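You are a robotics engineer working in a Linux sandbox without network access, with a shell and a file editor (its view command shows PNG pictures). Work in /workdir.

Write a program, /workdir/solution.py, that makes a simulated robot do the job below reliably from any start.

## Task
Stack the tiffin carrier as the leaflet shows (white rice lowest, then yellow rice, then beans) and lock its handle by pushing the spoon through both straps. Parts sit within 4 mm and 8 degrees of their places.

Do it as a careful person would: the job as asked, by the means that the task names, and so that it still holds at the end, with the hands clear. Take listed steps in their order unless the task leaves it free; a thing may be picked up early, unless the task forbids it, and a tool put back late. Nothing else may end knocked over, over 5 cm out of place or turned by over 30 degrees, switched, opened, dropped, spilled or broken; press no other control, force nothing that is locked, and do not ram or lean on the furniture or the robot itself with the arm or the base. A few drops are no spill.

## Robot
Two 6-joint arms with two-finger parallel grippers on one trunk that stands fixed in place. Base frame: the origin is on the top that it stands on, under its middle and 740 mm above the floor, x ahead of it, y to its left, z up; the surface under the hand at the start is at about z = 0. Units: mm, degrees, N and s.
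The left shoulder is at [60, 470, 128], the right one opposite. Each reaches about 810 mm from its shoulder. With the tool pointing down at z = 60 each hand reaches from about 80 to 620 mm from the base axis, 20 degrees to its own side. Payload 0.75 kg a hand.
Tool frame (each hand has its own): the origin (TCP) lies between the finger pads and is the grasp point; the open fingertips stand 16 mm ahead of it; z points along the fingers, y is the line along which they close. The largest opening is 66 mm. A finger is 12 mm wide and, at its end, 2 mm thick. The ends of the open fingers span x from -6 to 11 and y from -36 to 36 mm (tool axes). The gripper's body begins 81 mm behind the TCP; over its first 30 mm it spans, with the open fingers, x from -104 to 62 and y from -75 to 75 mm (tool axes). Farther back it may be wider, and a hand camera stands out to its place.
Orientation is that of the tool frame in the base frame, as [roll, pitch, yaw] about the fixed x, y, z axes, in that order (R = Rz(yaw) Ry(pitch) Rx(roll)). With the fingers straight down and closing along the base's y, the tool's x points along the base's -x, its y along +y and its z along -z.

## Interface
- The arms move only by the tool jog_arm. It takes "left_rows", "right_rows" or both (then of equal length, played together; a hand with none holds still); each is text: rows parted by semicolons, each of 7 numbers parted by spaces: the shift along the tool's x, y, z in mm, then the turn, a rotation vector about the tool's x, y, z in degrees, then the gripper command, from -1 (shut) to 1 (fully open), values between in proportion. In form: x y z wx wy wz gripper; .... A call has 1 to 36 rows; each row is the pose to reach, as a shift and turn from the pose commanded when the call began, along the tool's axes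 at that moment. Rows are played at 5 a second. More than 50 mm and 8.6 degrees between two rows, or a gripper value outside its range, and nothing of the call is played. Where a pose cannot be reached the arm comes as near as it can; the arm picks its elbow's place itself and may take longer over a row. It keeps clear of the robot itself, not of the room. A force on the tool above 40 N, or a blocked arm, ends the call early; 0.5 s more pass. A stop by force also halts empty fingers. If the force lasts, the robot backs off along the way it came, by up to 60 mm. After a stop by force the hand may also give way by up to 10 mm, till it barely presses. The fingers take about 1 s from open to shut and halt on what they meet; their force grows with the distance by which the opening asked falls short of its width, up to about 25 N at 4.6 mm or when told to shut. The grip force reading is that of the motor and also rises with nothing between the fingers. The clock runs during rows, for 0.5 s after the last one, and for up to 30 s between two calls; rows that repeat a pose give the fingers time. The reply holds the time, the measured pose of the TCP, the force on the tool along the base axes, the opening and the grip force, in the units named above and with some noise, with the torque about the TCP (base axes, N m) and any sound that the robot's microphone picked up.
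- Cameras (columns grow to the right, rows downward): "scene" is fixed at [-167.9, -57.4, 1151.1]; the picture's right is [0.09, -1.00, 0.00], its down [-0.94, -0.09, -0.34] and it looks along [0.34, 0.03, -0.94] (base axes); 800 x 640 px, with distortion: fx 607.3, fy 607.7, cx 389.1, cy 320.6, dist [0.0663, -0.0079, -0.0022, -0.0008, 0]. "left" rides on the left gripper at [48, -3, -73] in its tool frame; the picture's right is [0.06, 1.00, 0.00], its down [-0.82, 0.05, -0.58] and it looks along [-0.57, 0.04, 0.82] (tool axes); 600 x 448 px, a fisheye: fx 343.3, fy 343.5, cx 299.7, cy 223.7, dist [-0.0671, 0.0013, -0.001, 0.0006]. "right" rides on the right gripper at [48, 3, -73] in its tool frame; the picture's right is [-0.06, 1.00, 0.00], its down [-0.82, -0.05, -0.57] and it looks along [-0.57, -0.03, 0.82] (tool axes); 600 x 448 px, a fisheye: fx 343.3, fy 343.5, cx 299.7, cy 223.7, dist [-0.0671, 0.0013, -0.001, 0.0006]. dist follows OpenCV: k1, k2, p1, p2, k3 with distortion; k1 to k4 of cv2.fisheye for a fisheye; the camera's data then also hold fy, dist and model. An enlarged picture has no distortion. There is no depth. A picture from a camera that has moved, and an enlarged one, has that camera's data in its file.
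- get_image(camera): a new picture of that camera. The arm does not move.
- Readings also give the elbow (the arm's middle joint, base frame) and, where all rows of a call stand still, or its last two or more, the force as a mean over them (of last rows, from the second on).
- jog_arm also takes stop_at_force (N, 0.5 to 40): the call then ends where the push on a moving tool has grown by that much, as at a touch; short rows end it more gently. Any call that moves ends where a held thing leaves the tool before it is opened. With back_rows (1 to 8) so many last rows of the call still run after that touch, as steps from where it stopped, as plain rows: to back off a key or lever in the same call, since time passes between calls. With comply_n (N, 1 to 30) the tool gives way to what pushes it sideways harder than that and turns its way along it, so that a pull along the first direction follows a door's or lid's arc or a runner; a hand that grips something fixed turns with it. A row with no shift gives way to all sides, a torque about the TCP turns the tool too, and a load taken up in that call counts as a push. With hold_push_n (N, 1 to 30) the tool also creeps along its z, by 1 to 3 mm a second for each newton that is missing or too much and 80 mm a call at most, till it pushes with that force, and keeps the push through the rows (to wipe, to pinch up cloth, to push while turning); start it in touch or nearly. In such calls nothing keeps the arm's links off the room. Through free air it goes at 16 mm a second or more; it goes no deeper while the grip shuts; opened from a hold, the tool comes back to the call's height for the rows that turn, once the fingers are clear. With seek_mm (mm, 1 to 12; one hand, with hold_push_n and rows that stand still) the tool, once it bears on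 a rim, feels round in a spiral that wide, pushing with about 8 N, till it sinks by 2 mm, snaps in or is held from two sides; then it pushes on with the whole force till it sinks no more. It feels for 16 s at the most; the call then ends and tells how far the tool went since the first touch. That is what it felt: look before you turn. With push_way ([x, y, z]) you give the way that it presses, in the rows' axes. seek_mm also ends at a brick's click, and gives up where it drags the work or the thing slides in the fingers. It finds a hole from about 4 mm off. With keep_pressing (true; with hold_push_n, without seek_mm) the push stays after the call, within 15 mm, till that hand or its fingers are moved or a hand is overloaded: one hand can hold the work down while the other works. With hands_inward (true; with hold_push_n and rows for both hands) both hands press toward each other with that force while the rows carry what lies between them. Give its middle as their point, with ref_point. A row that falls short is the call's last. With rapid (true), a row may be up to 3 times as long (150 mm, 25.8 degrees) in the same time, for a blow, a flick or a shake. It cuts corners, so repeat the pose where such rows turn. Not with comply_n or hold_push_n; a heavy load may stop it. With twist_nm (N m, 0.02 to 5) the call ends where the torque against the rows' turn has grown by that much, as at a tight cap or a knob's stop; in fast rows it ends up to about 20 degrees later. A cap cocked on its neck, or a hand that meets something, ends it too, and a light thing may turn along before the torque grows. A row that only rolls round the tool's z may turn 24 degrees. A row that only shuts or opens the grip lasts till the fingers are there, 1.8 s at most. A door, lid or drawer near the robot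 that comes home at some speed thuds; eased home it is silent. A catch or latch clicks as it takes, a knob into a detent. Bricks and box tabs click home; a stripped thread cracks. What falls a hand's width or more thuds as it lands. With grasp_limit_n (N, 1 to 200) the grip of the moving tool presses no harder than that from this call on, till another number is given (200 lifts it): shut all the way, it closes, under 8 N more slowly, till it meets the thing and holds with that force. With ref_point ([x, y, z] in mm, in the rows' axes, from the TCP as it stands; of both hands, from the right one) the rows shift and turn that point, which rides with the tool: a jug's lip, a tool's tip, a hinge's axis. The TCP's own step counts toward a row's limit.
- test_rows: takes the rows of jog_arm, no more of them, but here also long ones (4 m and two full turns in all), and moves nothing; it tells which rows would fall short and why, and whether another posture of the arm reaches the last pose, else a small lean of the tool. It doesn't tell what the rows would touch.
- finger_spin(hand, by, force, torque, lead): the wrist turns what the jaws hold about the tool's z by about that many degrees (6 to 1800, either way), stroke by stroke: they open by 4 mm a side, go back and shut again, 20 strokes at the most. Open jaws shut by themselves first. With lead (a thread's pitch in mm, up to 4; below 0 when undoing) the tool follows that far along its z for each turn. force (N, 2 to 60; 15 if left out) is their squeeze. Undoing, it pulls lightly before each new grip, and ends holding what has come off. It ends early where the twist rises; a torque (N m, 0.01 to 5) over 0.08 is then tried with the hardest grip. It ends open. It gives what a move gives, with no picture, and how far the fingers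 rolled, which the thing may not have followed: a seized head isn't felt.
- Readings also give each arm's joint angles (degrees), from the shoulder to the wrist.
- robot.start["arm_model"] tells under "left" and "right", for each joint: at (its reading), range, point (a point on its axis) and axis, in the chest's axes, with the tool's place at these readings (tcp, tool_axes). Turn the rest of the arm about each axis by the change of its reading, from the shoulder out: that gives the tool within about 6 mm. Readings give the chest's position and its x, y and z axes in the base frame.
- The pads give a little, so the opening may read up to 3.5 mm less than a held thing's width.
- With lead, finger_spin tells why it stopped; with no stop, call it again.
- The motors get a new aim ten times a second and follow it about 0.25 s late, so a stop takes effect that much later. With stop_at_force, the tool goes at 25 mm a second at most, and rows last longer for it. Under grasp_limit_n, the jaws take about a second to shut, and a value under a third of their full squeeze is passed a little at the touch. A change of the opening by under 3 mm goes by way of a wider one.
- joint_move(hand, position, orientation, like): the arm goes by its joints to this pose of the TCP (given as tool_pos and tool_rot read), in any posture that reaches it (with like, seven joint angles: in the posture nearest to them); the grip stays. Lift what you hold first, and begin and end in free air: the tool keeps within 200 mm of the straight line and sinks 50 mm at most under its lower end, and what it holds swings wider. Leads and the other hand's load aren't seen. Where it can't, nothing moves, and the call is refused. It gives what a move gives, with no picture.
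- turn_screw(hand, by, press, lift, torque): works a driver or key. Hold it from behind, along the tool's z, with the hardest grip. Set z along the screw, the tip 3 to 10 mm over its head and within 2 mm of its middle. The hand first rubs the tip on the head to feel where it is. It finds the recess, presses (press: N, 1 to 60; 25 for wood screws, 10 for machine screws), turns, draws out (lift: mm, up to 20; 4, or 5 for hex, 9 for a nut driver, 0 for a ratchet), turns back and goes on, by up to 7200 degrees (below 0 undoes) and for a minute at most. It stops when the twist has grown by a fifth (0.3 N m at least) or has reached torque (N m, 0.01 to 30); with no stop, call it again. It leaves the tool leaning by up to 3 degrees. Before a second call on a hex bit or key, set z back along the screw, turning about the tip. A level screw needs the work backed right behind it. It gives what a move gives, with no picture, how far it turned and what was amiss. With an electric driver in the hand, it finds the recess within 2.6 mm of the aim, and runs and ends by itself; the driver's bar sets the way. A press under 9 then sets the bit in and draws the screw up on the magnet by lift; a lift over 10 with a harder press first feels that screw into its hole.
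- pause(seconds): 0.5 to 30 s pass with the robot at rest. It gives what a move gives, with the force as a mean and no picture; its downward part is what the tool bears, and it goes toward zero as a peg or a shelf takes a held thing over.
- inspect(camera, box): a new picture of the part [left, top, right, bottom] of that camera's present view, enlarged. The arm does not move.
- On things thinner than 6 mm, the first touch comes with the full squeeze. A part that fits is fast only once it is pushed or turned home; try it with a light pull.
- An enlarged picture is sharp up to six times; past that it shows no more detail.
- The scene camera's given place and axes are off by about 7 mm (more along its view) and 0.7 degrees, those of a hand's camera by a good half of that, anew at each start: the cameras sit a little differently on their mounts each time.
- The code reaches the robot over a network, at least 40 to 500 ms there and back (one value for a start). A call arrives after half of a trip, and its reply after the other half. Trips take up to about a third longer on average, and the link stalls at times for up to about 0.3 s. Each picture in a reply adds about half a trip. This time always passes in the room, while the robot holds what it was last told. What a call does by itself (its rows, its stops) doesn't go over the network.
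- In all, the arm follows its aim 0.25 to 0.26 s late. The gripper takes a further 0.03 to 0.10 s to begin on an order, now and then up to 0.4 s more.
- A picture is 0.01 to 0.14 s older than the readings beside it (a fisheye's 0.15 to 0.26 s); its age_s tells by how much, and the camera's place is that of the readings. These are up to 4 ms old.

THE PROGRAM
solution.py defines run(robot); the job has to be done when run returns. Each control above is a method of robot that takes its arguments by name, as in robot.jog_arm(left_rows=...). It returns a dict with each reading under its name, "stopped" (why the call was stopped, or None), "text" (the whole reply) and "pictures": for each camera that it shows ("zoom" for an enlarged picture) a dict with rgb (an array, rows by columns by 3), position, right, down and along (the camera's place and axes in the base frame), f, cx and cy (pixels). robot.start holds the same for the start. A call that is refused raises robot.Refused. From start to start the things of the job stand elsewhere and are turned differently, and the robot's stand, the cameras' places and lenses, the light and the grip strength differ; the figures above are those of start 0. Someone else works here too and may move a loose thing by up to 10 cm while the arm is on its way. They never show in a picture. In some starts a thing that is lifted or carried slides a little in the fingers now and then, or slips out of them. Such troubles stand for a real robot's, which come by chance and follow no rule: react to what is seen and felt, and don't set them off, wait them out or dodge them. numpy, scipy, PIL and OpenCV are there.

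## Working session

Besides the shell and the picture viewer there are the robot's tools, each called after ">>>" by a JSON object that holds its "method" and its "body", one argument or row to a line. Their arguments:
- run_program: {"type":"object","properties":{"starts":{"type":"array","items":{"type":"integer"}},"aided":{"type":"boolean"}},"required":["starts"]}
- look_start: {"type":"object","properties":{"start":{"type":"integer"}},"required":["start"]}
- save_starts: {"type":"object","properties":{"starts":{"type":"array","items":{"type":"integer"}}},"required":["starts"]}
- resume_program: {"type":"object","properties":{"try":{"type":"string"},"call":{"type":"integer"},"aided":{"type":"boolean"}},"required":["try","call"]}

Start 0 reads:
time: 0.0
left_tool_pos: [299.9, 471.1, 319.8]
left_tool_rot: [-179.9, -1.0, 179.9]
left_wrist_force: [0.6, -0.3, 0.2]
left_ft_torque: [-0.01, -0.01, 0.02]
left_grip_width: 66.1
left_gripper_force: 0.0
left_joint angles: [-0.3, -19.3, 0.0, 92.1, 0.1, 108.2, -0.4]
left_elbow: [17.9, 469.1, 431.5]
right_tool_pos: [269.8, -320.7, 326.0]
right_tool_rot: [-179.4, -0.8, -179.9]
right_wrist_force: [0.7, -1.2, -0.2]
right_ft_torque: [0.0, -0.02, 0.0]
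right_grip_width: 65.8
right_gripper_force: 0.0
right_joint angles: [35.4, -15.8, 0.0, 87.8, 0.0, 109.0, 35.3]
right_elbow: [39.0, -487.6, 431.0]
chest position: [0.1, 0.0, 128.1]
chest axes: [[1.0, 0.0004, 0.0], [-0.0004, 1.0, 0.0], [0.0, 0.0, 1.0]]
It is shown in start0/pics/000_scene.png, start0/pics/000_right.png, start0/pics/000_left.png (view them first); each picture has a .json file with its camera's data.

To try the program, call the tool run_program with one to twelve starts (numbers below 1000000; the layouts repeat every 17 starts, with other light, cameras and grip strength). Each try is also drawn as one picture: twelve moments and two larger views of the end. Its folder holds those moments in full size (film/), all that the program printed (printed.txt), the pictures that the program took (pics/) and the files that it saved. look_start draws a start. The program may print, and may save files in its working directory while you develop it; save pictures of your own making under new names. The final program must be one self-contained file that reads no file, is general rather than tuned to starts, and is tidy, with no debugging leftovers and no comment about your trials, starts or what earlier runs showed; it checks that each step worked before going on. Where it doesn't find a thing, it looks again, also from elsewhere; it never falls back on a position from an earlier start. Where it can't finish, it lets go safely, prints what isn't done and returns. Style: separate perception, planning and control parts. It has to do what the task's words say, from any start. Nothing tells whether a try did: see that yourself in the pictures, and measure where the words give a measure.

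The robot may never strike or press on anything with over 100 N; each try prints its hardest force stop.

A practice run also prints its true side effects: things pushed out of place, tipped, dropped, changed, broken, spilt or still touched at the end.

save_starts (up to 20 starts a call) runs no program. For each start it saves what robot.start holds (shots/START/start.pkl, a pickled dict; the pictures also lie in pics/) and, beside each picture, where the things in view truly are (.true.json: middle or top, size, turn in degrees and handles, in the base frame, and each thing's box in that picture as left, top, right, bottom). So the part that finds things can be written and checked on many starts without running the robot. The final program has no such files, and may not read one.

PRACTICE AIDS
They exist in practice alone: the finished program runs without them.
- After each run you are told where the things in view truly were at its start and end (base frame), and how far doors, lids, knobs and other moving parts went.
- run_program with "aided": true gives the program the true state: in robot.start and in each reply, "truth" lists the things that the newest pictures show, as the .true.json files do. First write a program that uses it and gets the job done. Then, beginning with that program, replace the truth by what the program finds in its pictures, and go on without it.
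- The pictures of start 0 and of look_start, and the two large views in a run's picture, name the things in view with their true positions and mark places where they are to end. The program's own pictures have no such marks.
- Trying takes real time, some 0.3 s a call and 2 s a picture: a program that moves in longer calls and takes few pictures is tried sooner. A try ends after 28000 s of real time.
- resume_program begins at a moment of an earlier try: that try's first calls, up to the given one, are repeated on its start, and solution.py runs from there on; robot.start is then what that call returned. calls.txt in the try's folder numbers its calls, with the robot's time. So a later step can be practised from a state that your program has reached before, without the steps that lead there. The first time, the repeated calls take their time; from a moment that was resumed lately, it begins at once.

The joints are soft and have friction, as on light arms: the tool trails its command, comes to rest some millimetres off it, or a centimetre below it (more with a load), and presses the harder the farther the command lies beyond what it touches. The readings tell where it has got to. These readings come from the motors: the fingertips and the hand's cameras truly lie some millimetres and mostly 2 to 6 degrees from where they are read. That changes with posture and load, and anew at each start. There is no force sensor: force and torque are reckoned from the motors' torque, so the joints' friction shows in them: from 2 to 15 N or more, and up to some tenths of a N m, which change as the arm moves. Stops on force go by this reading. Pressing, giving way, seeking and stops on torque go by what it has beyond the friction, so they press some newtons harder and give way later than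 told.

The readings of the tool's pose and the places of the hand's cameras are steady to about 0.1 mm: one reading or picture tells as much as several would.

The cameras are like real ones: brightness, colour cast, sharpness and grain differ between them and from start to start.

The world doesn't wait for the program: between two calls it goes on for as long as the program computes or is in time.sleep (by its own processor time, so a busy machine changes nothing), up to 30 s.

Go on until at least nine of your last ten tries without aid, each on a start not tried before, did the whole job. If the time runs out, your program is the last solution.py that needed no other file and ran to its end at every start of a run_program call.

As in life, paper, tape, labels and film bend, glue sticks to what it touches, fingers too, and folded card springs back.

```bash
cd /workdir; ls -laR . | head -50; cat start0/pics/*.json; nproc; free -g; python3 -c "import cv2, scipy, numpy; print(cv2.__version__, scipy.__version__, numpy.__version__)"; pip list 2>/dev/null
```

```text
.:
total 16
drwxr-xr-x  4 agent agent 4096 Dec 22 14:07 .
drwxr-xr-x 22 root  root  4096 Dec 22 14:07 ..
drwxr-xr-x  2 agent agent 4096 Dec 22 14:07 pics
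drwxr-xr-x  3 agent agent 4096 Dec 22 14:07 start0

./pics:
total 8
drwxr-xr-x 2 agent agent 4096 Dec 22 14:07 .
drwxr-xr-x 4 agent agent 4096 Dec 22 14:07 ..

./start0:
total 12
drwxr-xr-x 3 agent agent 4096 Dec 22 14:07 .
drwxr-xr-x 4 agent agent 4096 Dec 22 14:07 ..
drwxr-xr-x 2 agent agent 4096 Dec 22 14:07 pics

./start0/pics:
total 1272
drwxr-xr-x 2 agent agent   4096 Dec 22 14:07 .
drwxr-xr-x 3 agent agent   4096 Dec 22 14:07 ..
-rw-r--r-- 1 agent agent    272 Jan  1  1970 000_left.json
-rw-r--r-- 1 agent agent 313633 Jan  1  1970 000_left.png
-rw-r--r-- 1 agent agent    272 Jan  1  1970 000_right.json
-rw-r--r-- 1 agent agent 357931 Jan  1  1970 000_right.png
-rw-r--r-- 1 agent agent    274 Jan  1  1970 000_scene.json
-rw-r--r-- 1 agent agent 604537 Jan  1  1970 000_scene.png
{"position": [253.9, 468.6, 394.0], "right": [-0.0587, 0.9983, -0.0002], "down": [0.8267, 0.0487, 0.5605], "along": [0.5595, 0.0328, -0.8282], "f": 343.3, "cx": 299.7, "cy": 223.7, "fy": 343.5, "dist": [-0.0671, 0.0013, -0.001, 0.0006], "model": "fisheye", "age_s": 0.224}{"position": [222.9, -316.5, 399.3], "right": [0.0583, 0.9983, -0.0107], "down": [0.825, -0.0421, 0.5635], "along": [0.5621, -0.0417, -0.826], "f": 343.3, "cx": 299.7, "cy": 223.7, "fy": 343.5, "dist": [-0.0671, 0.0013, -0.001, 0.0006], "model": "fisheye", "age_s": 0.206}{"position": [-167.9, -57.4, 1151.1], "right": [0.0922, -0.9957, 0.0], "down": [-0.935, -0.0866, -0.344], "along": [0.3425, 0.0317, -0.939], "f": 607.3, "cx": 389.1, "cy": 320.6, "fy": 607.7, "dist": [0.0663, -0.0079, -0.0022, -0.0008, 0], "model": "radial", "age_s": 0.015}2
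               total        used        free      shared  buff/cache   available
Mem:               3           0           3           0           0           3
Swap:              0           0           0
4.12.0 1.16.1 2.3.5
```

View /workdir/start0/pics/000_scene.png

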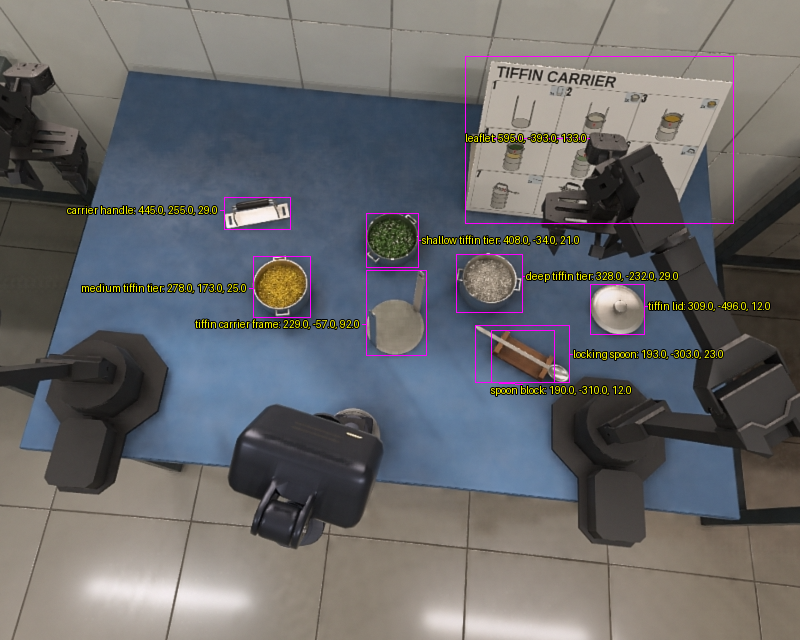

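View /workdir/start0/pics/000_right.png

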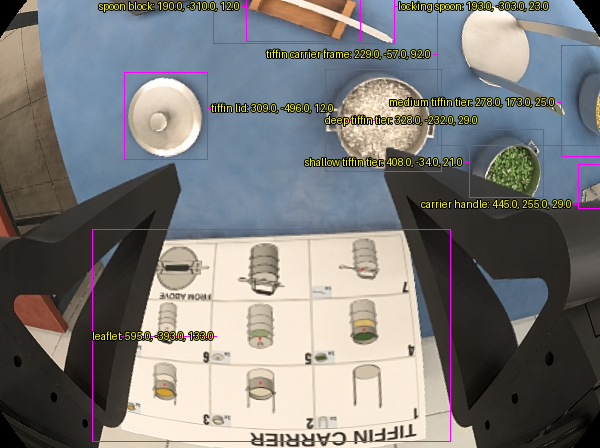

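View /workdir/start0/pics/000_left.png

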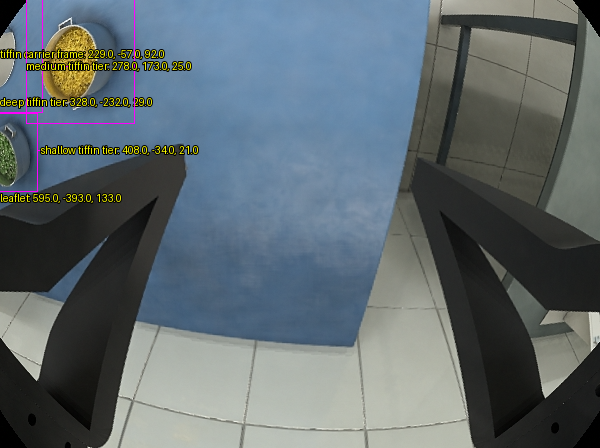

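>>> {"method": "save_starts", "body": {
  "starts": [0,1,2,3,4,5,6,7,8,9,10,11,12,13,14,15,16]
}}

```text
shots/0: start.pkl, pics/000_scene.true.json, pics/000_right.true.json, pics/000_left.true.json
shots/1: start.pkl, pics/000_scene.true.json, pics/000_right.true.json, pics/000_left.true.json
shots/2: start.pkl, pics/000_scene.true.json, pics/000_right.true.json, pics/000_left.true.json
shots/3: start.pkl, pics/000_scene.true.json, pics/000_right.true.json, pics/000_left.true.json
shots/4: start.pkl, pics/000_scene.true.json, pics/000_right.true.json, pics/000_left.true.json
shots/5: start.pkl, pics/000_scene.true.json, pics/000_right.true.json, pics/000_left.true.json
shots/6: start.pkl, pics/000_scene.true.json, pics/000_right.true.json, pics/000_left.true.json
shots/7: start.pkl, pics/000_scene.true.json, pics/000_right.true.json, pics/000_left.true.json
shots/8: start.pkl, pics/000_scene.true.json, pics/000_right.true.json, pics/000_left.true.json
shots/9: start.pkl, pics/000_scene.true.json, pics/000_right.true.json, pics/000_left.true.json
shots/10: start.pkl, pics/000_scene.true.json, pics/000_right.true.json, pics/000_left.true.json
shots/11: start.pkl, pics/000_scene.true.json, pics/000_right.true.json, pics/000_left.true.json
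shots/12: start.pkl, pics/000_scene.true.json, pics/000_right.true.json, pics/000_left.true.json
shots/13: start.pkl, pics/000_scene.true.json, pics/000_right.true.json, pics/000_left.true.json
shots/14: start.pkl, pics/000_scene.true.json, pics/000_right.true.json, pics/000_left.true.json
shots/15: start.pkl, pics/000_scene.true.json, pics/000_right.true.json, pics/000_left.true.json
shots/16: start.pkl, pics/000_scene.true.json, pics/000_right.true.json, pics/000_left.true.json
```

```bash
cd /workdir; ls -R shots | head -30; cat shots/0/pics/*scene*.true.json; python3 -c "
import pickle
s=pickle.load(open('shots/0/start.pkl','rb'))
for k,v in s.items():
    if k=='pictures':
        for c,p in v.items(): print(c,{a:(b if a!='rgb' else b.shape) for a,b in p.items()})
    else: print(k,v)
"
```

```text
shots:
0
1
10
11
12
13
14
15
16
2
3
4
5
6
7
8
9

shots/0:
pics
start.pkl

shots/0/pics:
000_left.json
000_left.png
000_left.true.json
000_right.json
000_right.png
000_right.true.json
{"time_s": 0.0, "things": [{"name": "tiffin carrier frame", "centre": [229.0, -57.0, 92.0], "size": [116.0, 116.0, 185.0], "yaw": -44.0, "tilt": 0, "foot_top_z": [0.0, 185.0], "box": [366, 270, 426, 355]}, {"name": "deep tiffin tier", "centre": [328.0, -232.0, 29.0], "size": [124.0, 104.0, 58.0], "yaw": -95.0, "tilt": 0, "foot_top_z": [0.0, 58.0], "box": [456, 254, 522, 312]}, {"name": "medium tiffin tier", "centre": [278.0, 173.0, 25.0], "size": [124.0, 104.0, 50.0], "yaw": 11.0, "tilt": 0, "foot_top_z": [0.0, 50.0], "box": [253, 256, 310, 317]}, {"name": "shallow tiffin tier", "centre": [408.0, -34.0, 21.0], "size": [124.0, 104.0, 42.0], "yaw": 143.0, "tilt": 0, "foot_top_z": [0.0, 42.0], "box": [366, 213, 418, 267]}, {"name": "tiffin lid", "centre": [309.0, -496.0, 12.0], "size": [106.0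, 106.0, 24.0], "yaw": 117.0, "tilt": 0, "foot_top_z": [0.0, 24.0], "box": [590, 284, 644, 334]}, {"name": "carrier handle", "centre": [445.0, 255.0, 29.0], "size": [132.0, 34.0, 58.0], "yaw": 108.0, "tilt": 0, "foot_top_z": [0.0, 58.0], "box": [224, 197, 290, 229]}, {"name": "locking spoon", "centre": [193.0, -303.0, 23.0], "size": [199.0, 29.0, 7.0], "yaw": -116.0, "tilt": 0, "foot_top_z": [19.0, 26.0], "box": [475, 325, 569, 382]}, {"name": "spoon block", "centre": [190.0, -310.0, 12.0], "size": [110.0, 50.0, 24.0], "yaw": -116.0, "tilt": 0, "foot_top_z": [0.0, 24.0], "box": [491, 330, 554, 382]}, {"name": "leaflet", "centre": [595.0, -393.0, 133.0], "size": [420.0, 193.0, 265.0], "yaw": -91.0, "tilt": 0, "foot_top_z": [0.0, 265.0], "box": [465, 56, 733, 223]}]}stopped None
text time: 0.0
left_tool_pos: [299.9, 471.1, 319.8]
left_tool_rot: [-179.9, -1.0, 179.9]
left_wrist_force: [0.6, -0.3, 0.2]
left_ft_torque: [-0.01, -0.01, 0.02]
left_grip_width: 66.1
left_gripper_force: 0.0
left_joint angles: [-0.3, -19.3, 0.0, 92.1, 0.1, 108.2, -0.4]
left_elbow: [17.9, 469.1, 431.5]
right_tool_pos: [269.8, -320.7, 326.0]
right_tool_rot: [-179.4, -0.8, -179.9]
right_wrist_force: [0.7, -1.2, -0.2]
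right_ft_torque: [0.0, -0.02, 0.0]
right_grip_width: 65.8
right_gripper_force: 0.0
right_joint angles: [35.4, -15.8, 0.0, 87.8, 0.0, 109.0, 35.3]
right_elbow: [39.0, -487.6, 431.0]
chest position: [0.1, 0.0, 128.1]
chest axes: [[1.0, 0.0004, 0.0], [-0.0004, 1.0, 0.0], [0.0, 0.0, 1.0]]
time 0.0
left_tool_pos [299.9, 471.1, 319.8]
left_tool_rot [-179.9, -1.0, 179.9]
left_wrist_force [0.6, -0.3, 0.2]
left_ft_torque [-0.01, -0.01, 0.02]
left_grip_width 66.1
left_gripper_force 0.0
left_joint angles [-0.3, -19.3, 0.0, 92.1, 0.1, 108.2, -0.4]
left_elbow [17.9, 469.1, 431.5]
right_tool_pos [269.8, -320.7, 326.0]
right_tool_rot [-179.4, -0.8, -179.9]
right_wrist_force [0.7, -1.2, -0.2]
right_ft_torque [0.0, -0.02, 0.0]
right_grip_width 65.8
right_gripper_force 0.0
right_joint angles [35.4, -15.8, 0.0, 87.8, 0.0, 109.0, 35.3]
right_elbow [39.0, -487.6, 431.0]
chest position [0.1, 0.0, 128.1]
chest axes [[1.0, 0.0004, 0.0], [-0.0004, 1.0, 0.0], [0.0, 0.0, 1.0]]
scene {'position': array([-167.9,  -57.4, 1151.1]), 'right': array([ 0.0922, -0.9957,  0.    ]), 'down': array([-0.935 , -0.0866, -0.344 ]), 'along': array([ 0.3425,  0.0317, -0.939 ]), 'f': 607.3, 'cx': 389.1, 'cy': 320.6, 'fy': 607.7, 'dist': array([ 0.0663, -0.0079, -0.0022, -0.0008,  0.    ]), 'model': 'radial', 'age_s': 0.015, 'rgb': (640, 800, 3)}
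right {'position': array([ 222.9, -316.5,  399.3]), 'right': array([ 0.0583,  0.9983, -0.0107]), 'down': array([ 0.825 , -0.0421,  0.5635]), 'along': array([ 0.5621, -0.0417, -0.826 ]), 'f': 343.3, 'cx': 299.7, 'cy': 223.7, 'fy': 343.5, 'dist': array([-0.0671,  0.0013, -0.001 ,  0.0006]), 'model': 'fisheye', 'age_s': 0.206, 'rgb': (448, 600, 3)}
left {'position': array([253.9, 468.6, 394. ]), 'right': array([-5.870e-02,  9.983e-01, -2.000e-04]), 'down': array([0.8267, 0.0487, 0.5605]), 'along': array([ 0.5595,  0.0328, -0.8282]), 'f': 343.3, 'cx': 299.7, 'cy': 223.7, 'fy': 343.5, 'dist': array([-0.0671,  0.0013, -0.001 ,  0.0006]), 'model': 'fisheye', 'age_s': 0.224, 'rgb': (448, 600, 3)}
arm_model {'left': {'at': [-0.26, -19.3, 0.0, 92.13, 0.07, 108.19, -0.39], 'range': [[-175.0, 175.0], [-104.0, 70.0], [0.0, 0.0], [2.0, 178.0], [-175.0, 175.0], [-105.0, 126.0], [-175.0, 175.0]], 'point': [[60.0, 470.0, -48.0], [60.0, 470.0, 0.0], [60.0, 470.0, 0.0], [17.0, 469.8, 302.9], [208.1, 470.7, 361.9], [303.7, 471.1, 391.4], [301.8, 471.0, 286.7]], 'axis': [[0.0, 0.0, -1.0], [-0.0045, 1.0, 0.0], [0.0, 0.0, 0.0], [-0.0045, 1.0, 0.0], [-0.9554, -0.0043, -0.2952], [-0.0042, 1.0, -0.0011], [0.0178, 0.0012, 0.9998]], 'slides': [False, False, False, False, False, False, False], 'tcp': [300.2, 470.9, 191.7], 'tool_axes': [[-0.9999, 0.0019, 0.017], [0.0018, 1.0, -0.0012], [-0.017, -0.0012, -0.9999]]}, 'right': {'at': [35.42, -15.8, 0.0, 87.83, 0.03, 108.99, 35.31], 'range': [[-175.0, 175.0], [-104.0, 70.0], [0.0, 0.0], [2.0, 178.0], [-175.0, 175.0], [-105.0, 126.0], [-175.0, 175.0]], 'point': [[60.0, -470.0, -48.0], [60.0, -470.0, 0.0], [60.0, -470.0, 0.0], [40.1, -484.1, 304.9], [195.2, -373.9, 366.6], [272.7, -318.8, 397.5], [271.1, -319.8, 292.8]], 'axis': [[0.0, 0.0, 1.0], [-0.5795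, 0.815, 0.0], [0.0, 0.0, 0.0], [-0.5795, 0.815, 0.0], [0.7752, 0.5512, 0.3086], [-0.5796, 0.8149, 0.0005], [-0.0147, -0.0098, -0.9998]], 'slides': [False, False, False, False, False, False, False], 'tcp': [269.8, -320.7, 197.8], 'tool_axes': [[-0.9999, -0.0012, 0.0139], [-0.0013, 1.0, -0.0098], [-0.0139, -0.0098, -0.9999]]}}
```

```bash
cd /workdir; mkdir -p dev; python3 -c "
import json,pickle
for s in range(17):
    t=json.load(open(f'shots/{s}/pics/000_scene.true.json'))
    st=pickle.load(open(f'shots/{s}/start.pkl','rb'))
    print(s, st['left_tool_pos'], st['right_tool_pos'], st['pictures']['scene']['position'], st['chest position'])
    for x in t['things']: print('   ',x['name'],x['centre'],x['size'],x['yaw'])
"
python3 -c "
import cv2,numpy as np
for k,grp in enumerate([range(0,6),range(6,12),range(12,17)]):
    ims=[cv2.imread(f'shots/{s}/pics/000_scene.png')[20:500,:] for s in grp]
    while len(ims)<6: ims.append(ims[0]*0)
    cv2.imwrite(f'dev/m{k}.png',np.vstack([np.hstack(ims[i:i+2]) for i in (0,2,4)]))
"
```

```text
0 [299.9, 471.1, 319.8] [269.8, -320.7, 326.0] [-167.9  -57.4 1151.1] [0.1, 0.0, 128.1]
    tiffin carrier frame [229.0, -57.0, 92.0] [116.0, 116.0, 185.0] -44.0
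    deep tiffin tier [328.0, -232.0, 29.0] [124.0, 104.0, 58.0] -95.0
    medium tiffin tier [278.0, 173.0, 25.0] [124.0, 104.0, 50.0] 11.0
    shallow tiffin tier [408.0, -34.0, 21.0] [124.0, 104.0, 42.0] 143.0
    tiffin lid [309.0, -496.0, 12.0] [106.0, 106.0, 24.0] 117.0
    carrier handle [445.0, 255.0, 29.0] [132.0, 34.0, 58.0] 108.0
    locking spoon [193.0, -303.0, 23.0] [199.0, 29.0, 7.0] -116.0
    spoon block [190.0, -310.0, 12.0] [110.0, 50.0, 24.0] -116.0
    leaflet [595.0, -393.0, 133.0] [420.0, 193.0, 265.0] -91.0
1 [306.0, 177.5, 295.3] [327.1, -131.3, 235.2] [-1061.9 -1141.9  1534.3] [-0.2, -0.1, 127.8]
    tiffin carrier frame [419.0, 81.0, 92.0] [116.0, 116.0, 185.0] 178.0
    deep tiffin tier [245.0, 15.0, 29.0] [124.0, 104.0, 58.0] -180.0
    medium tiffin tier [380.0, 474.0, 25.0] [124.0, 104.0, 50.0] 61.0
    shallow tiffin tier [115.0, 199.0, 21.0] [124.0, 104.0, 42.0] -57.0
    tiffin lid [322.0, -211.0, 12.0] [106.0, 106.0, 24.0] -52.0
    carrier handle [516.0, 306.0, 29.0] [132.0, 34.0, 58.0] -31.0
    locking spoon [159.0, -272.0, 23.0] [199.0, 29.0, 7.0] -70.0
    spoon block [161.0, -278.0, 12.0] [110.0, 50.0, 24.0] -70.0
    leaflet [625.0, -238.0, 133.0] [420.0, 193.0, 265.0] -97.0
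2 [330.7, 256.7, 236.0] [340.5, -90.1, 233.5] [-177.4 -690.3  748.1] [-0.1, -0.1, 128.0]
    tiffin carrier frame [393.0, 138.0, 92.0] [116.0, 116.0, 185.0] 102.0
    deep tiffin tier [159.0, -52.0, 29.0] [124.0, 104.0, 58.0] 80.0
    medium tiffin tier [266.0, 472.0, 25.0] [124.0, 104.0, 50.0] -158.0
    shallow tiffin tier [203.0, 165.0, 21.0] [124.0, 104.0, 42.0] 22.0
    tiffin lid [307.0, -100.0, 12.0] [106.0, 106.0, 24.0] 0.0
    carrier handle [242.0, 312.0, 29.0] [132.0, 34.0, 58.0] 141.0
    locking spoon [64.0, -258.0, 23.0] [199.0, 29.0, 7.0] -93.0
    leaflet [528.0, -236.0, 133.0] [420.0, 193.0, 265.0] -95.0
    spoon block [63.0, -265.0, 12.0] [110.0, 50.0, 24.0] -93.0
3 [346.1, 69.0, 232.9] [426.9, -367.3, 235.9] [  31.8 -850.3  411.9] [0.1, -0.1, 127.9]
    tiffin carrier frame [406.0, -13.0, 92.0] [116.0, 116.0, 185.0] 15.0
    deep tiffin tier [227.0, -84.0, 29.0] [124.0, 104.0, 58.0] 153.0
    medium tiffin tier [484.0, 261.0, 25.0] [124.0, 104.0, 50.0] 31.0
    shallow tiffin tier [240.0, 141.0, 21.0] [124.0, 104.0, 42.0] 124.0
    tiffin lid [401.0, -355.0, 12.0] [106.0, 106.0, 24.0] -90.0
    carrier handle [595.0, 72.0, 29.0] [132.0, 34.0, 58.0] -25.0
    locking spoon [256.0, -310.0, 23.0] [199.0, 29.0, 7.0] -120.0
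    leaflet [604.0, -248.0, 133.0] [420.0, 193.0, 265.0] -93.0
    spoon block [252.0, -316.0, 12.0] [110.0, 50.0, 24.0] -120.0
4 [322.1, 146.0, 234.9] [300.7, -186.1, 276.2] [-131.5  300.7 1367.5] [0.0, 0.0, 128.0]
    tiffin carrier frame [359.0, 40.0, 92.0] [116.0, 116.0, 185.0] 166.0
    deep tiffin tier [200.0, -96.0, 29.0] [124.0, 104.0, 58.0] -98.0
    medium tiffin tier [468.0, 377.0, 25.0] [124.0, 104.0, 50.0] 64.0
    shallow tiffin tier [279.0, 286.0, 21.0] [124.0, 104.0, 42.0] 131.0
    tiffin lid [374.0, -184.0, 12.0] [106.0, 106.0, 24.0] -178.0
    carrier handle [484.0, 159.0, 29.0] [132.0, 34.0, 58.0] 95.0
    locking spoon [264.0, -348.0, 23.0] [199.0, 29.0, 7.0] -77.0
    spoon block [265.0, -355.0, 12.0] [110.0, 50.0, 24.0] -77.0
    leaflet [658.0, -228.0, 133.0] [420.0, 193.0, 265.0] -91.0
5 [312.1, 165.6, 235.1] [332.3, -116.0, 234.4] [-109.9  138.3 1452.5] [-0.0, -0.0, 127.9]
    tiffin carrier frame [252.0, 69.0, 92.0] [116.0, 116.0, 185.0] -59.0
    deep tiffin tier [206.0, -128.0, 29.0] [124.0, 104.0, 58.0] 95.0
    medium tiffin tier [379.0, 419.0, 25.0] [124.0, 104.0, 50.0] -61.0
    shallow tiffin tier [74.0, 232.0, 21.0] [124.0, 104.0, 42.0] 60.0
    tiffin lid [358.0, -119.0, 12.0] [106.0, 106.0, 24.0] 59.0
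    carrier handle [365.0, 248.0, 29.0] [132.0, 34.0, 58.0] 14.0
    locking spoon [287.0, -357.0, 23.0] [199.0, 29.0, 7.0] -109.0
    leaflet [579.0, -233.0, 133.0] [420.0, 193.0, 265.0] -92.0
    spoon block [284.0, -364.0, 12.0] [110.0, 50.0, 24.0] -109.0
6 [334.7, 112.9, 234.5] [303.1, -181.9, 235.9] [  17.6 -101.4 1120.6] [0.0, 0.2, 128.0]
    tiffin carrier frame [407.0, 138.0, 92.0] [116.0, 116.0, 185.0] 169.0
    deep tiffin tier [207.0, -183.0, 29.0] [124.0, 104.0, 58.0] -92.0
    medium tiffin tier [275.0, 377.0, 25.0] [124.0, 104.0, 50.0] -149.0
    shallow tiffin tier [231.0, -21.0, 21.0] [124.0, 104.0, 42.0] -53.0
    tiffin lid [434.0, -372.0, 12.0] [106.0, 106.0, 24.0] 156.0
    carrier handle [269.0, 169.0, 29.0] [132.0, 34.0, 58.0] 94.0
    locking spoon [231.0, -397.0, 23.0] [199.0, 29.0, 7.0] -114.0
    spoon block [228.0, -403.0, 12.0] [110.0, 50.0, 24.0] -114.0
    leaflet [657.0, -263.0, 133.0] [420.0, 193.0, 265.0] -90.0
7 [327.2, 133.0, 235.0] [318.4, -151.3, 235.0] [-180.3  -76.4 1413.2] [-0.1, -0.0, 128.0]
    tiffin carrier frame [377.0, 42.0, 92.0] [116.0, 116.0, 185.0] -91.0
    deep tiffin tier [222.0, -17.0, 29.0] [124.0, 104.0, 58.0] -172.0
    medium tiffin tier [271.0, 416.0, 25.0] [124.0, 104.0, 50.0] 64.0
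    shallow tiffin tier [152.0, 202.0, 21.0] [124.0, 104.0, 42.0] -117.0
    tiffin lid [391.0, -123.0, 12.0] [106.0, 106.0, 24.0] -59.0
    carrier handle [472.0, 198.0, 29.0] [132.0, 34.0, 58.0] 109.0
    locking spoon [228.0, -349.0, 23.0] [199.0, 29.0, 7.0] -69.0
    spoon block [231.0, -356.0, 12.0] [110.0, 50.0, 24.0] -69.0
    leaflet [604.0, -165.0, 133.0] [420.0, 193.0, 265.0] -92.0
8 [356.6, 218.1, 235.7] [285.2, -31.2, 233.6] [ -57.1  211.8 1145.6] [-0.1, -0.2, 127.9]
    tiffin carrier frame [276.0, 141.0, 92.0] [116.0, 116.0, 185.0] -77.0
    deep tiffin tier [387.0, -53.0, 29.0] [124.0, 104.0, 58.0] -152.0
    medium tiffin tier [360.0, 470.0, 25.0] [124.0, 104.0, 50.0] 172.0
    shallow tiffin tier [469.0, 120.0, 21.0] [124.0, 104.0, 42.0] 29.0
    tiffin lid [312.0, -250.0, 12.0] [106.0, 106.0, 24.0] -137.0
    carrier handle [253.0, 303.0, 29.0] [132.0, 34.0, 58.0] 15.0
    locking spoon [142.0, -152.0, 23.0] [199.0, 29.0, 7.0] -98.0
    spoon block [141.0, -159.0, 12.0] [110.0, 50.0, 24.0] -98.0
    leaflet [612.0, -202.0, 133.0] [420.0, 193.0, 265.0] -90.0
9 [348.4, 54.3, 233.4] [307.4, -175.2, 293.2] [  20.9  306.2 1118.8] [0.2, 0.1, 128.0]
    tiffin carrier frame [425.0, -102.0, 92.0] [116.0, 116.0, 185.0] 160.0
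    deep tiffin tier [168.0, -12.0, 29.0] [124.0, 104.0, 58.0] 167.0
    medium tiffin tier [272.0, 491.0, 25.0] [124.0, 104.0, 50.0] 175.0
    shallow tiffin tier [328.0, 330.0, 21.0] [124.0, 104.0, 42.0] -101.0
    tiffin lid [415.0, -344.0, 12.0] [106.0, 106.0, 24.0] 19.0
    carrier handle [261.0, 111.0, 29.0] [132.0, 34.0, 58.0] 19.0
    locking spoon [295.0, -271.0, 23.0] [199.0, 29.0, 7.0] -97.0
    spoon block [294.0, -278.0, 12.0] [110.0, 50.0, 24.0] -97.0
    leaflet [651.0, -204.0, 133.0] [420.0, 193.0, 265.0] -90.0
10 [325.7, 139.0, 274.3] [325.5, -134.7, 234.9] [ -110.  -1004.9   965. ] [0.0, 0.0, 127.9]
    tiffin carrier frame [211.0, 66.0, 92.0] [116.0, 116.0, 185.0] 106.0
    deep tiffin tier [194.0, -116.0, 29.0] [124.0, 104.0, 58.0] -2.0
    medium tiffin tier [252.0, 409.0, 25.0] [124.0, 104.0, 50.0] -175.0
    shallow tiffin tier [523.0, 15.0, 21.0] [124.0, 104.0, 42.0] 146.0
    tiffin lid [350.0, -115.0, 12.0] [106.0, 106.0, 24.0] -8.0
    carrier handle [340.0, 279.0, 29.0] [132.0, 34.0, 58.0] -39.0
    locking spoon [298.0, -323.0, 23.0] [199.0, 29.0, 7.0] -89.0
    spoon block [298.0, -330.0, 12.0] [110.0, 50.0, 24.0] -89.0
    leaflet [555.0, -321.0, 133.0] [420.0, 193.0, 265.0] -86.0
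11 [374.9, 333.5, 236.0] [394.7, -469.8, 202.6] [ -62.3  -25.4 1158.8] [0.1, 0.0, 128.0]
    tiffin carrier frame [335.0, 186.0, 92.0] [116.0, 116.0, 185.0] 13.0
    deep tiffin tier [292.0, 29.0, 29.0] [124.0, 104.0, 58.0] -171.0
    medium tiffin tier [406.0, 522.0, 25.0] [124.0, 104.0, 50.0] -177.0
    shallow tiffin tier [230.0, 338.0, 21.0] [124.0, 104.0, 42.0] -91.0
    tiffin lid [355.0, -178.0, 12.0] [106.0, 106.0, 24.0] -58.0
    carrier handle [464.0, 347.0, 29.0] [132.0, 34.0, 58.0] -83.0
    locking spoon [132.0, -142.0, 23.0] [199.0, 29.0, 7.0] -117.0
    leaflet [620.0, -247.0, 133.0] [420.0, 193.0, 265.0] -100.0
12 [328.1, 130.4, 234.9] [309.4, -170.4, 284.1] [ -36.5  399.2 1400.1] [-0.2, 0.1, 128.1]
    tiffin carrier frame [180.0, -15.0, 92.0] [116.0, 116.0, 185.0] -11.0
    deep tiffin tier [497.0, 144.0, 29.0] [124.0, 104.0, 58.0] 101.0
    medium tiffin tier [502.0, 346.0, 25.0] [124.0, 104.0, 50.0] 90.0
    shallow tiffin tier [310.0, 241.0, 21.0] [124.0, 104.0, 42.0] -155.0
    tiffin lid [421.0, -85.0, 12.0] [106.0, 106.0, 24.0] 173.0
    carrier handle [348.0, 103.0, 29.0] [132.0, 34.0, 58.0] 6.0
    locking spoon [284.0, -215.0, 23.0] [199.0, 29.0, 7.0] -113.0
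    spoon block [281.0, -222.0, 12.0] [110.0, 50.0, 24.0] -113.0
    leaflet [647.0, -182.0, 133.0] [420.0, 193.0, 265.0] -94.0
13 [347.8, 57.6, 233.4] [349.5, -228.8, 235.2] [  27.4  -89.  1102.1] [0.0, -0.0, 127.8]
    tiffin carrier frame [499.0, 26.0, 92.0] [116.0, 116.0, 185.0] -84.0
    deep tiffin tier [170.0, -124.0, 29.0] [124.0, 104.0, 58.0] -43.0
    medium tiffin tier [236.0, 342.0, 25.0] [124.0, 104.0, 50.0] 85.0
    shallow tiffin tier [282.0, 112.0, 21.0] [124.0, 104.0, 42.0] 86.0
    tiffin lid [381.0, -358.0, 12.0] [106.0, 106.0, 24.0] -48.0
    carrier handle [405.0, 291.0, 29.0] [132.0, 34.0, 58.0] 126.0
    locking spoon [239.0, -398.0, 23.0] [199.0, 29.0, 7.0] -109.0
    leaflet [584.0, -310.0, 133.0] [420.0, 193.0, 265.0] -88.0
    spoon block [237.0, -405.0, 12.0] [110.0, 50.0, 24.0] -109.0
14 [339.8, 97.2, 262.3] [320.8, -146.8, 234.9] [ -15.4  -58.6 1086.6] [-0.2, -0.0, 128.1]
    tiffin carrier frame [270.0, 76.0, 92.0] [116.0, 116.0, 185.0] 2.0
    deep tiffin tier [152.0, -121.0, 29.0] [124.0, 104.0, 58.0] 12.0
    medium tiffin tier [224.0, 399.0, 25.0] [124.0, 104.0, 50.0] -159.0
    shallow tiffin tier [131.0, 236.0, 21.0] [124.0, 104.0, 42.0] 103.0
    tiffin lid [315.0, -336.0, 12.0] [106.0, 106.0, 24.0] -93.0
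    carrier handle [432.0, 122.0, 29.0] [132.0, 34.0, 58.0] -178.0
    locking spoon [183.0, -333.0, 23.0] [199.0, 29.0, 7.0] -69.0
    leaflet [563.0, -216.0, 133.0] [420.0, 193.0, 265.0] -92.0
    spoon block [185.0, -340.0, 12.0] [110.0, 50.0, 24.0] -69.0
15 [333.4, 115.5, 234.7] [321.3, -147.0, 234.6] [-632.2 -963.4 1342.1] [-0.2, 0.0, 128.0]
    tiffin carrier frame [97.0, 143.0, 92.0] [116.0, 116.0, 185.0] 43.0
    deep tiffin tier [244.0, -63.0, 29.0] [124.0, 104.0, 58.0] 84.0
    medium tiffin tier [95.0, 312.0, 25.0] [124.0, 104.0, 50.0] -172.0
    shallow tiffin tier [263.0, 172.0, 21.0] [124.0, 104.0, 42.0] -90.0
    tiffin lid [269.0, -341.0, 12.0] [106.0, 106.0, 24.0] 14.0
    carrier handle [323.0, 339.0, 29.0] [132.0, 34.0, 58.0] 19.0
    locking spoon [118.0, -296.0, 23.0] [199.0, 29.0, 7.0] -124.0
    leaflet [492.0, -119.0, 133.0] [420.0, 193.0, 265.0] -94.0
    spoon block [114.0, -302.0, 12.0] [110.0, 50.0, 24.0] -124.0
16 [318.7, 152.9, 234.7] [318.7, -153.8, 286.6] [  41.6  319.7 1104.1] [0.1, 0.1, 127.9]
    tiffin carrier frame [401.0, -5.0, 92.0] [116.0, 116.0, 185.0] -112.0
    deep tiffin tier [412.0, -397.0, 29.0] [124.0, 104.0, 58.0] -16.0
    medium tiffin tier [323.0, 440.0, 25.0] [124.0, 104.0, 50.0] 71.0
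    shallow tiffin tier [223.0, -6.0, 21.0] [124.0, 104.0, 42.0] 104.0
    tiffin lid [401.0, -191.0, 12.0] [106.0, 106.0, 24.0] 16.0
    carrier handle [159.0, 166.0, 29.0] [132.0, 34.0, 58.0] 32.0
    locking spoon [286.0, -196.0, 23.0] [199.0, 29.0, 7.0] -96.0
    spoon block [286.0, -203.0, 12.0] [110.0, 50.0, 24.0] -96.0
    leaflet [655.0, -271.0, 133.0] [420.0, 193.0, 265.0] -90.0
```

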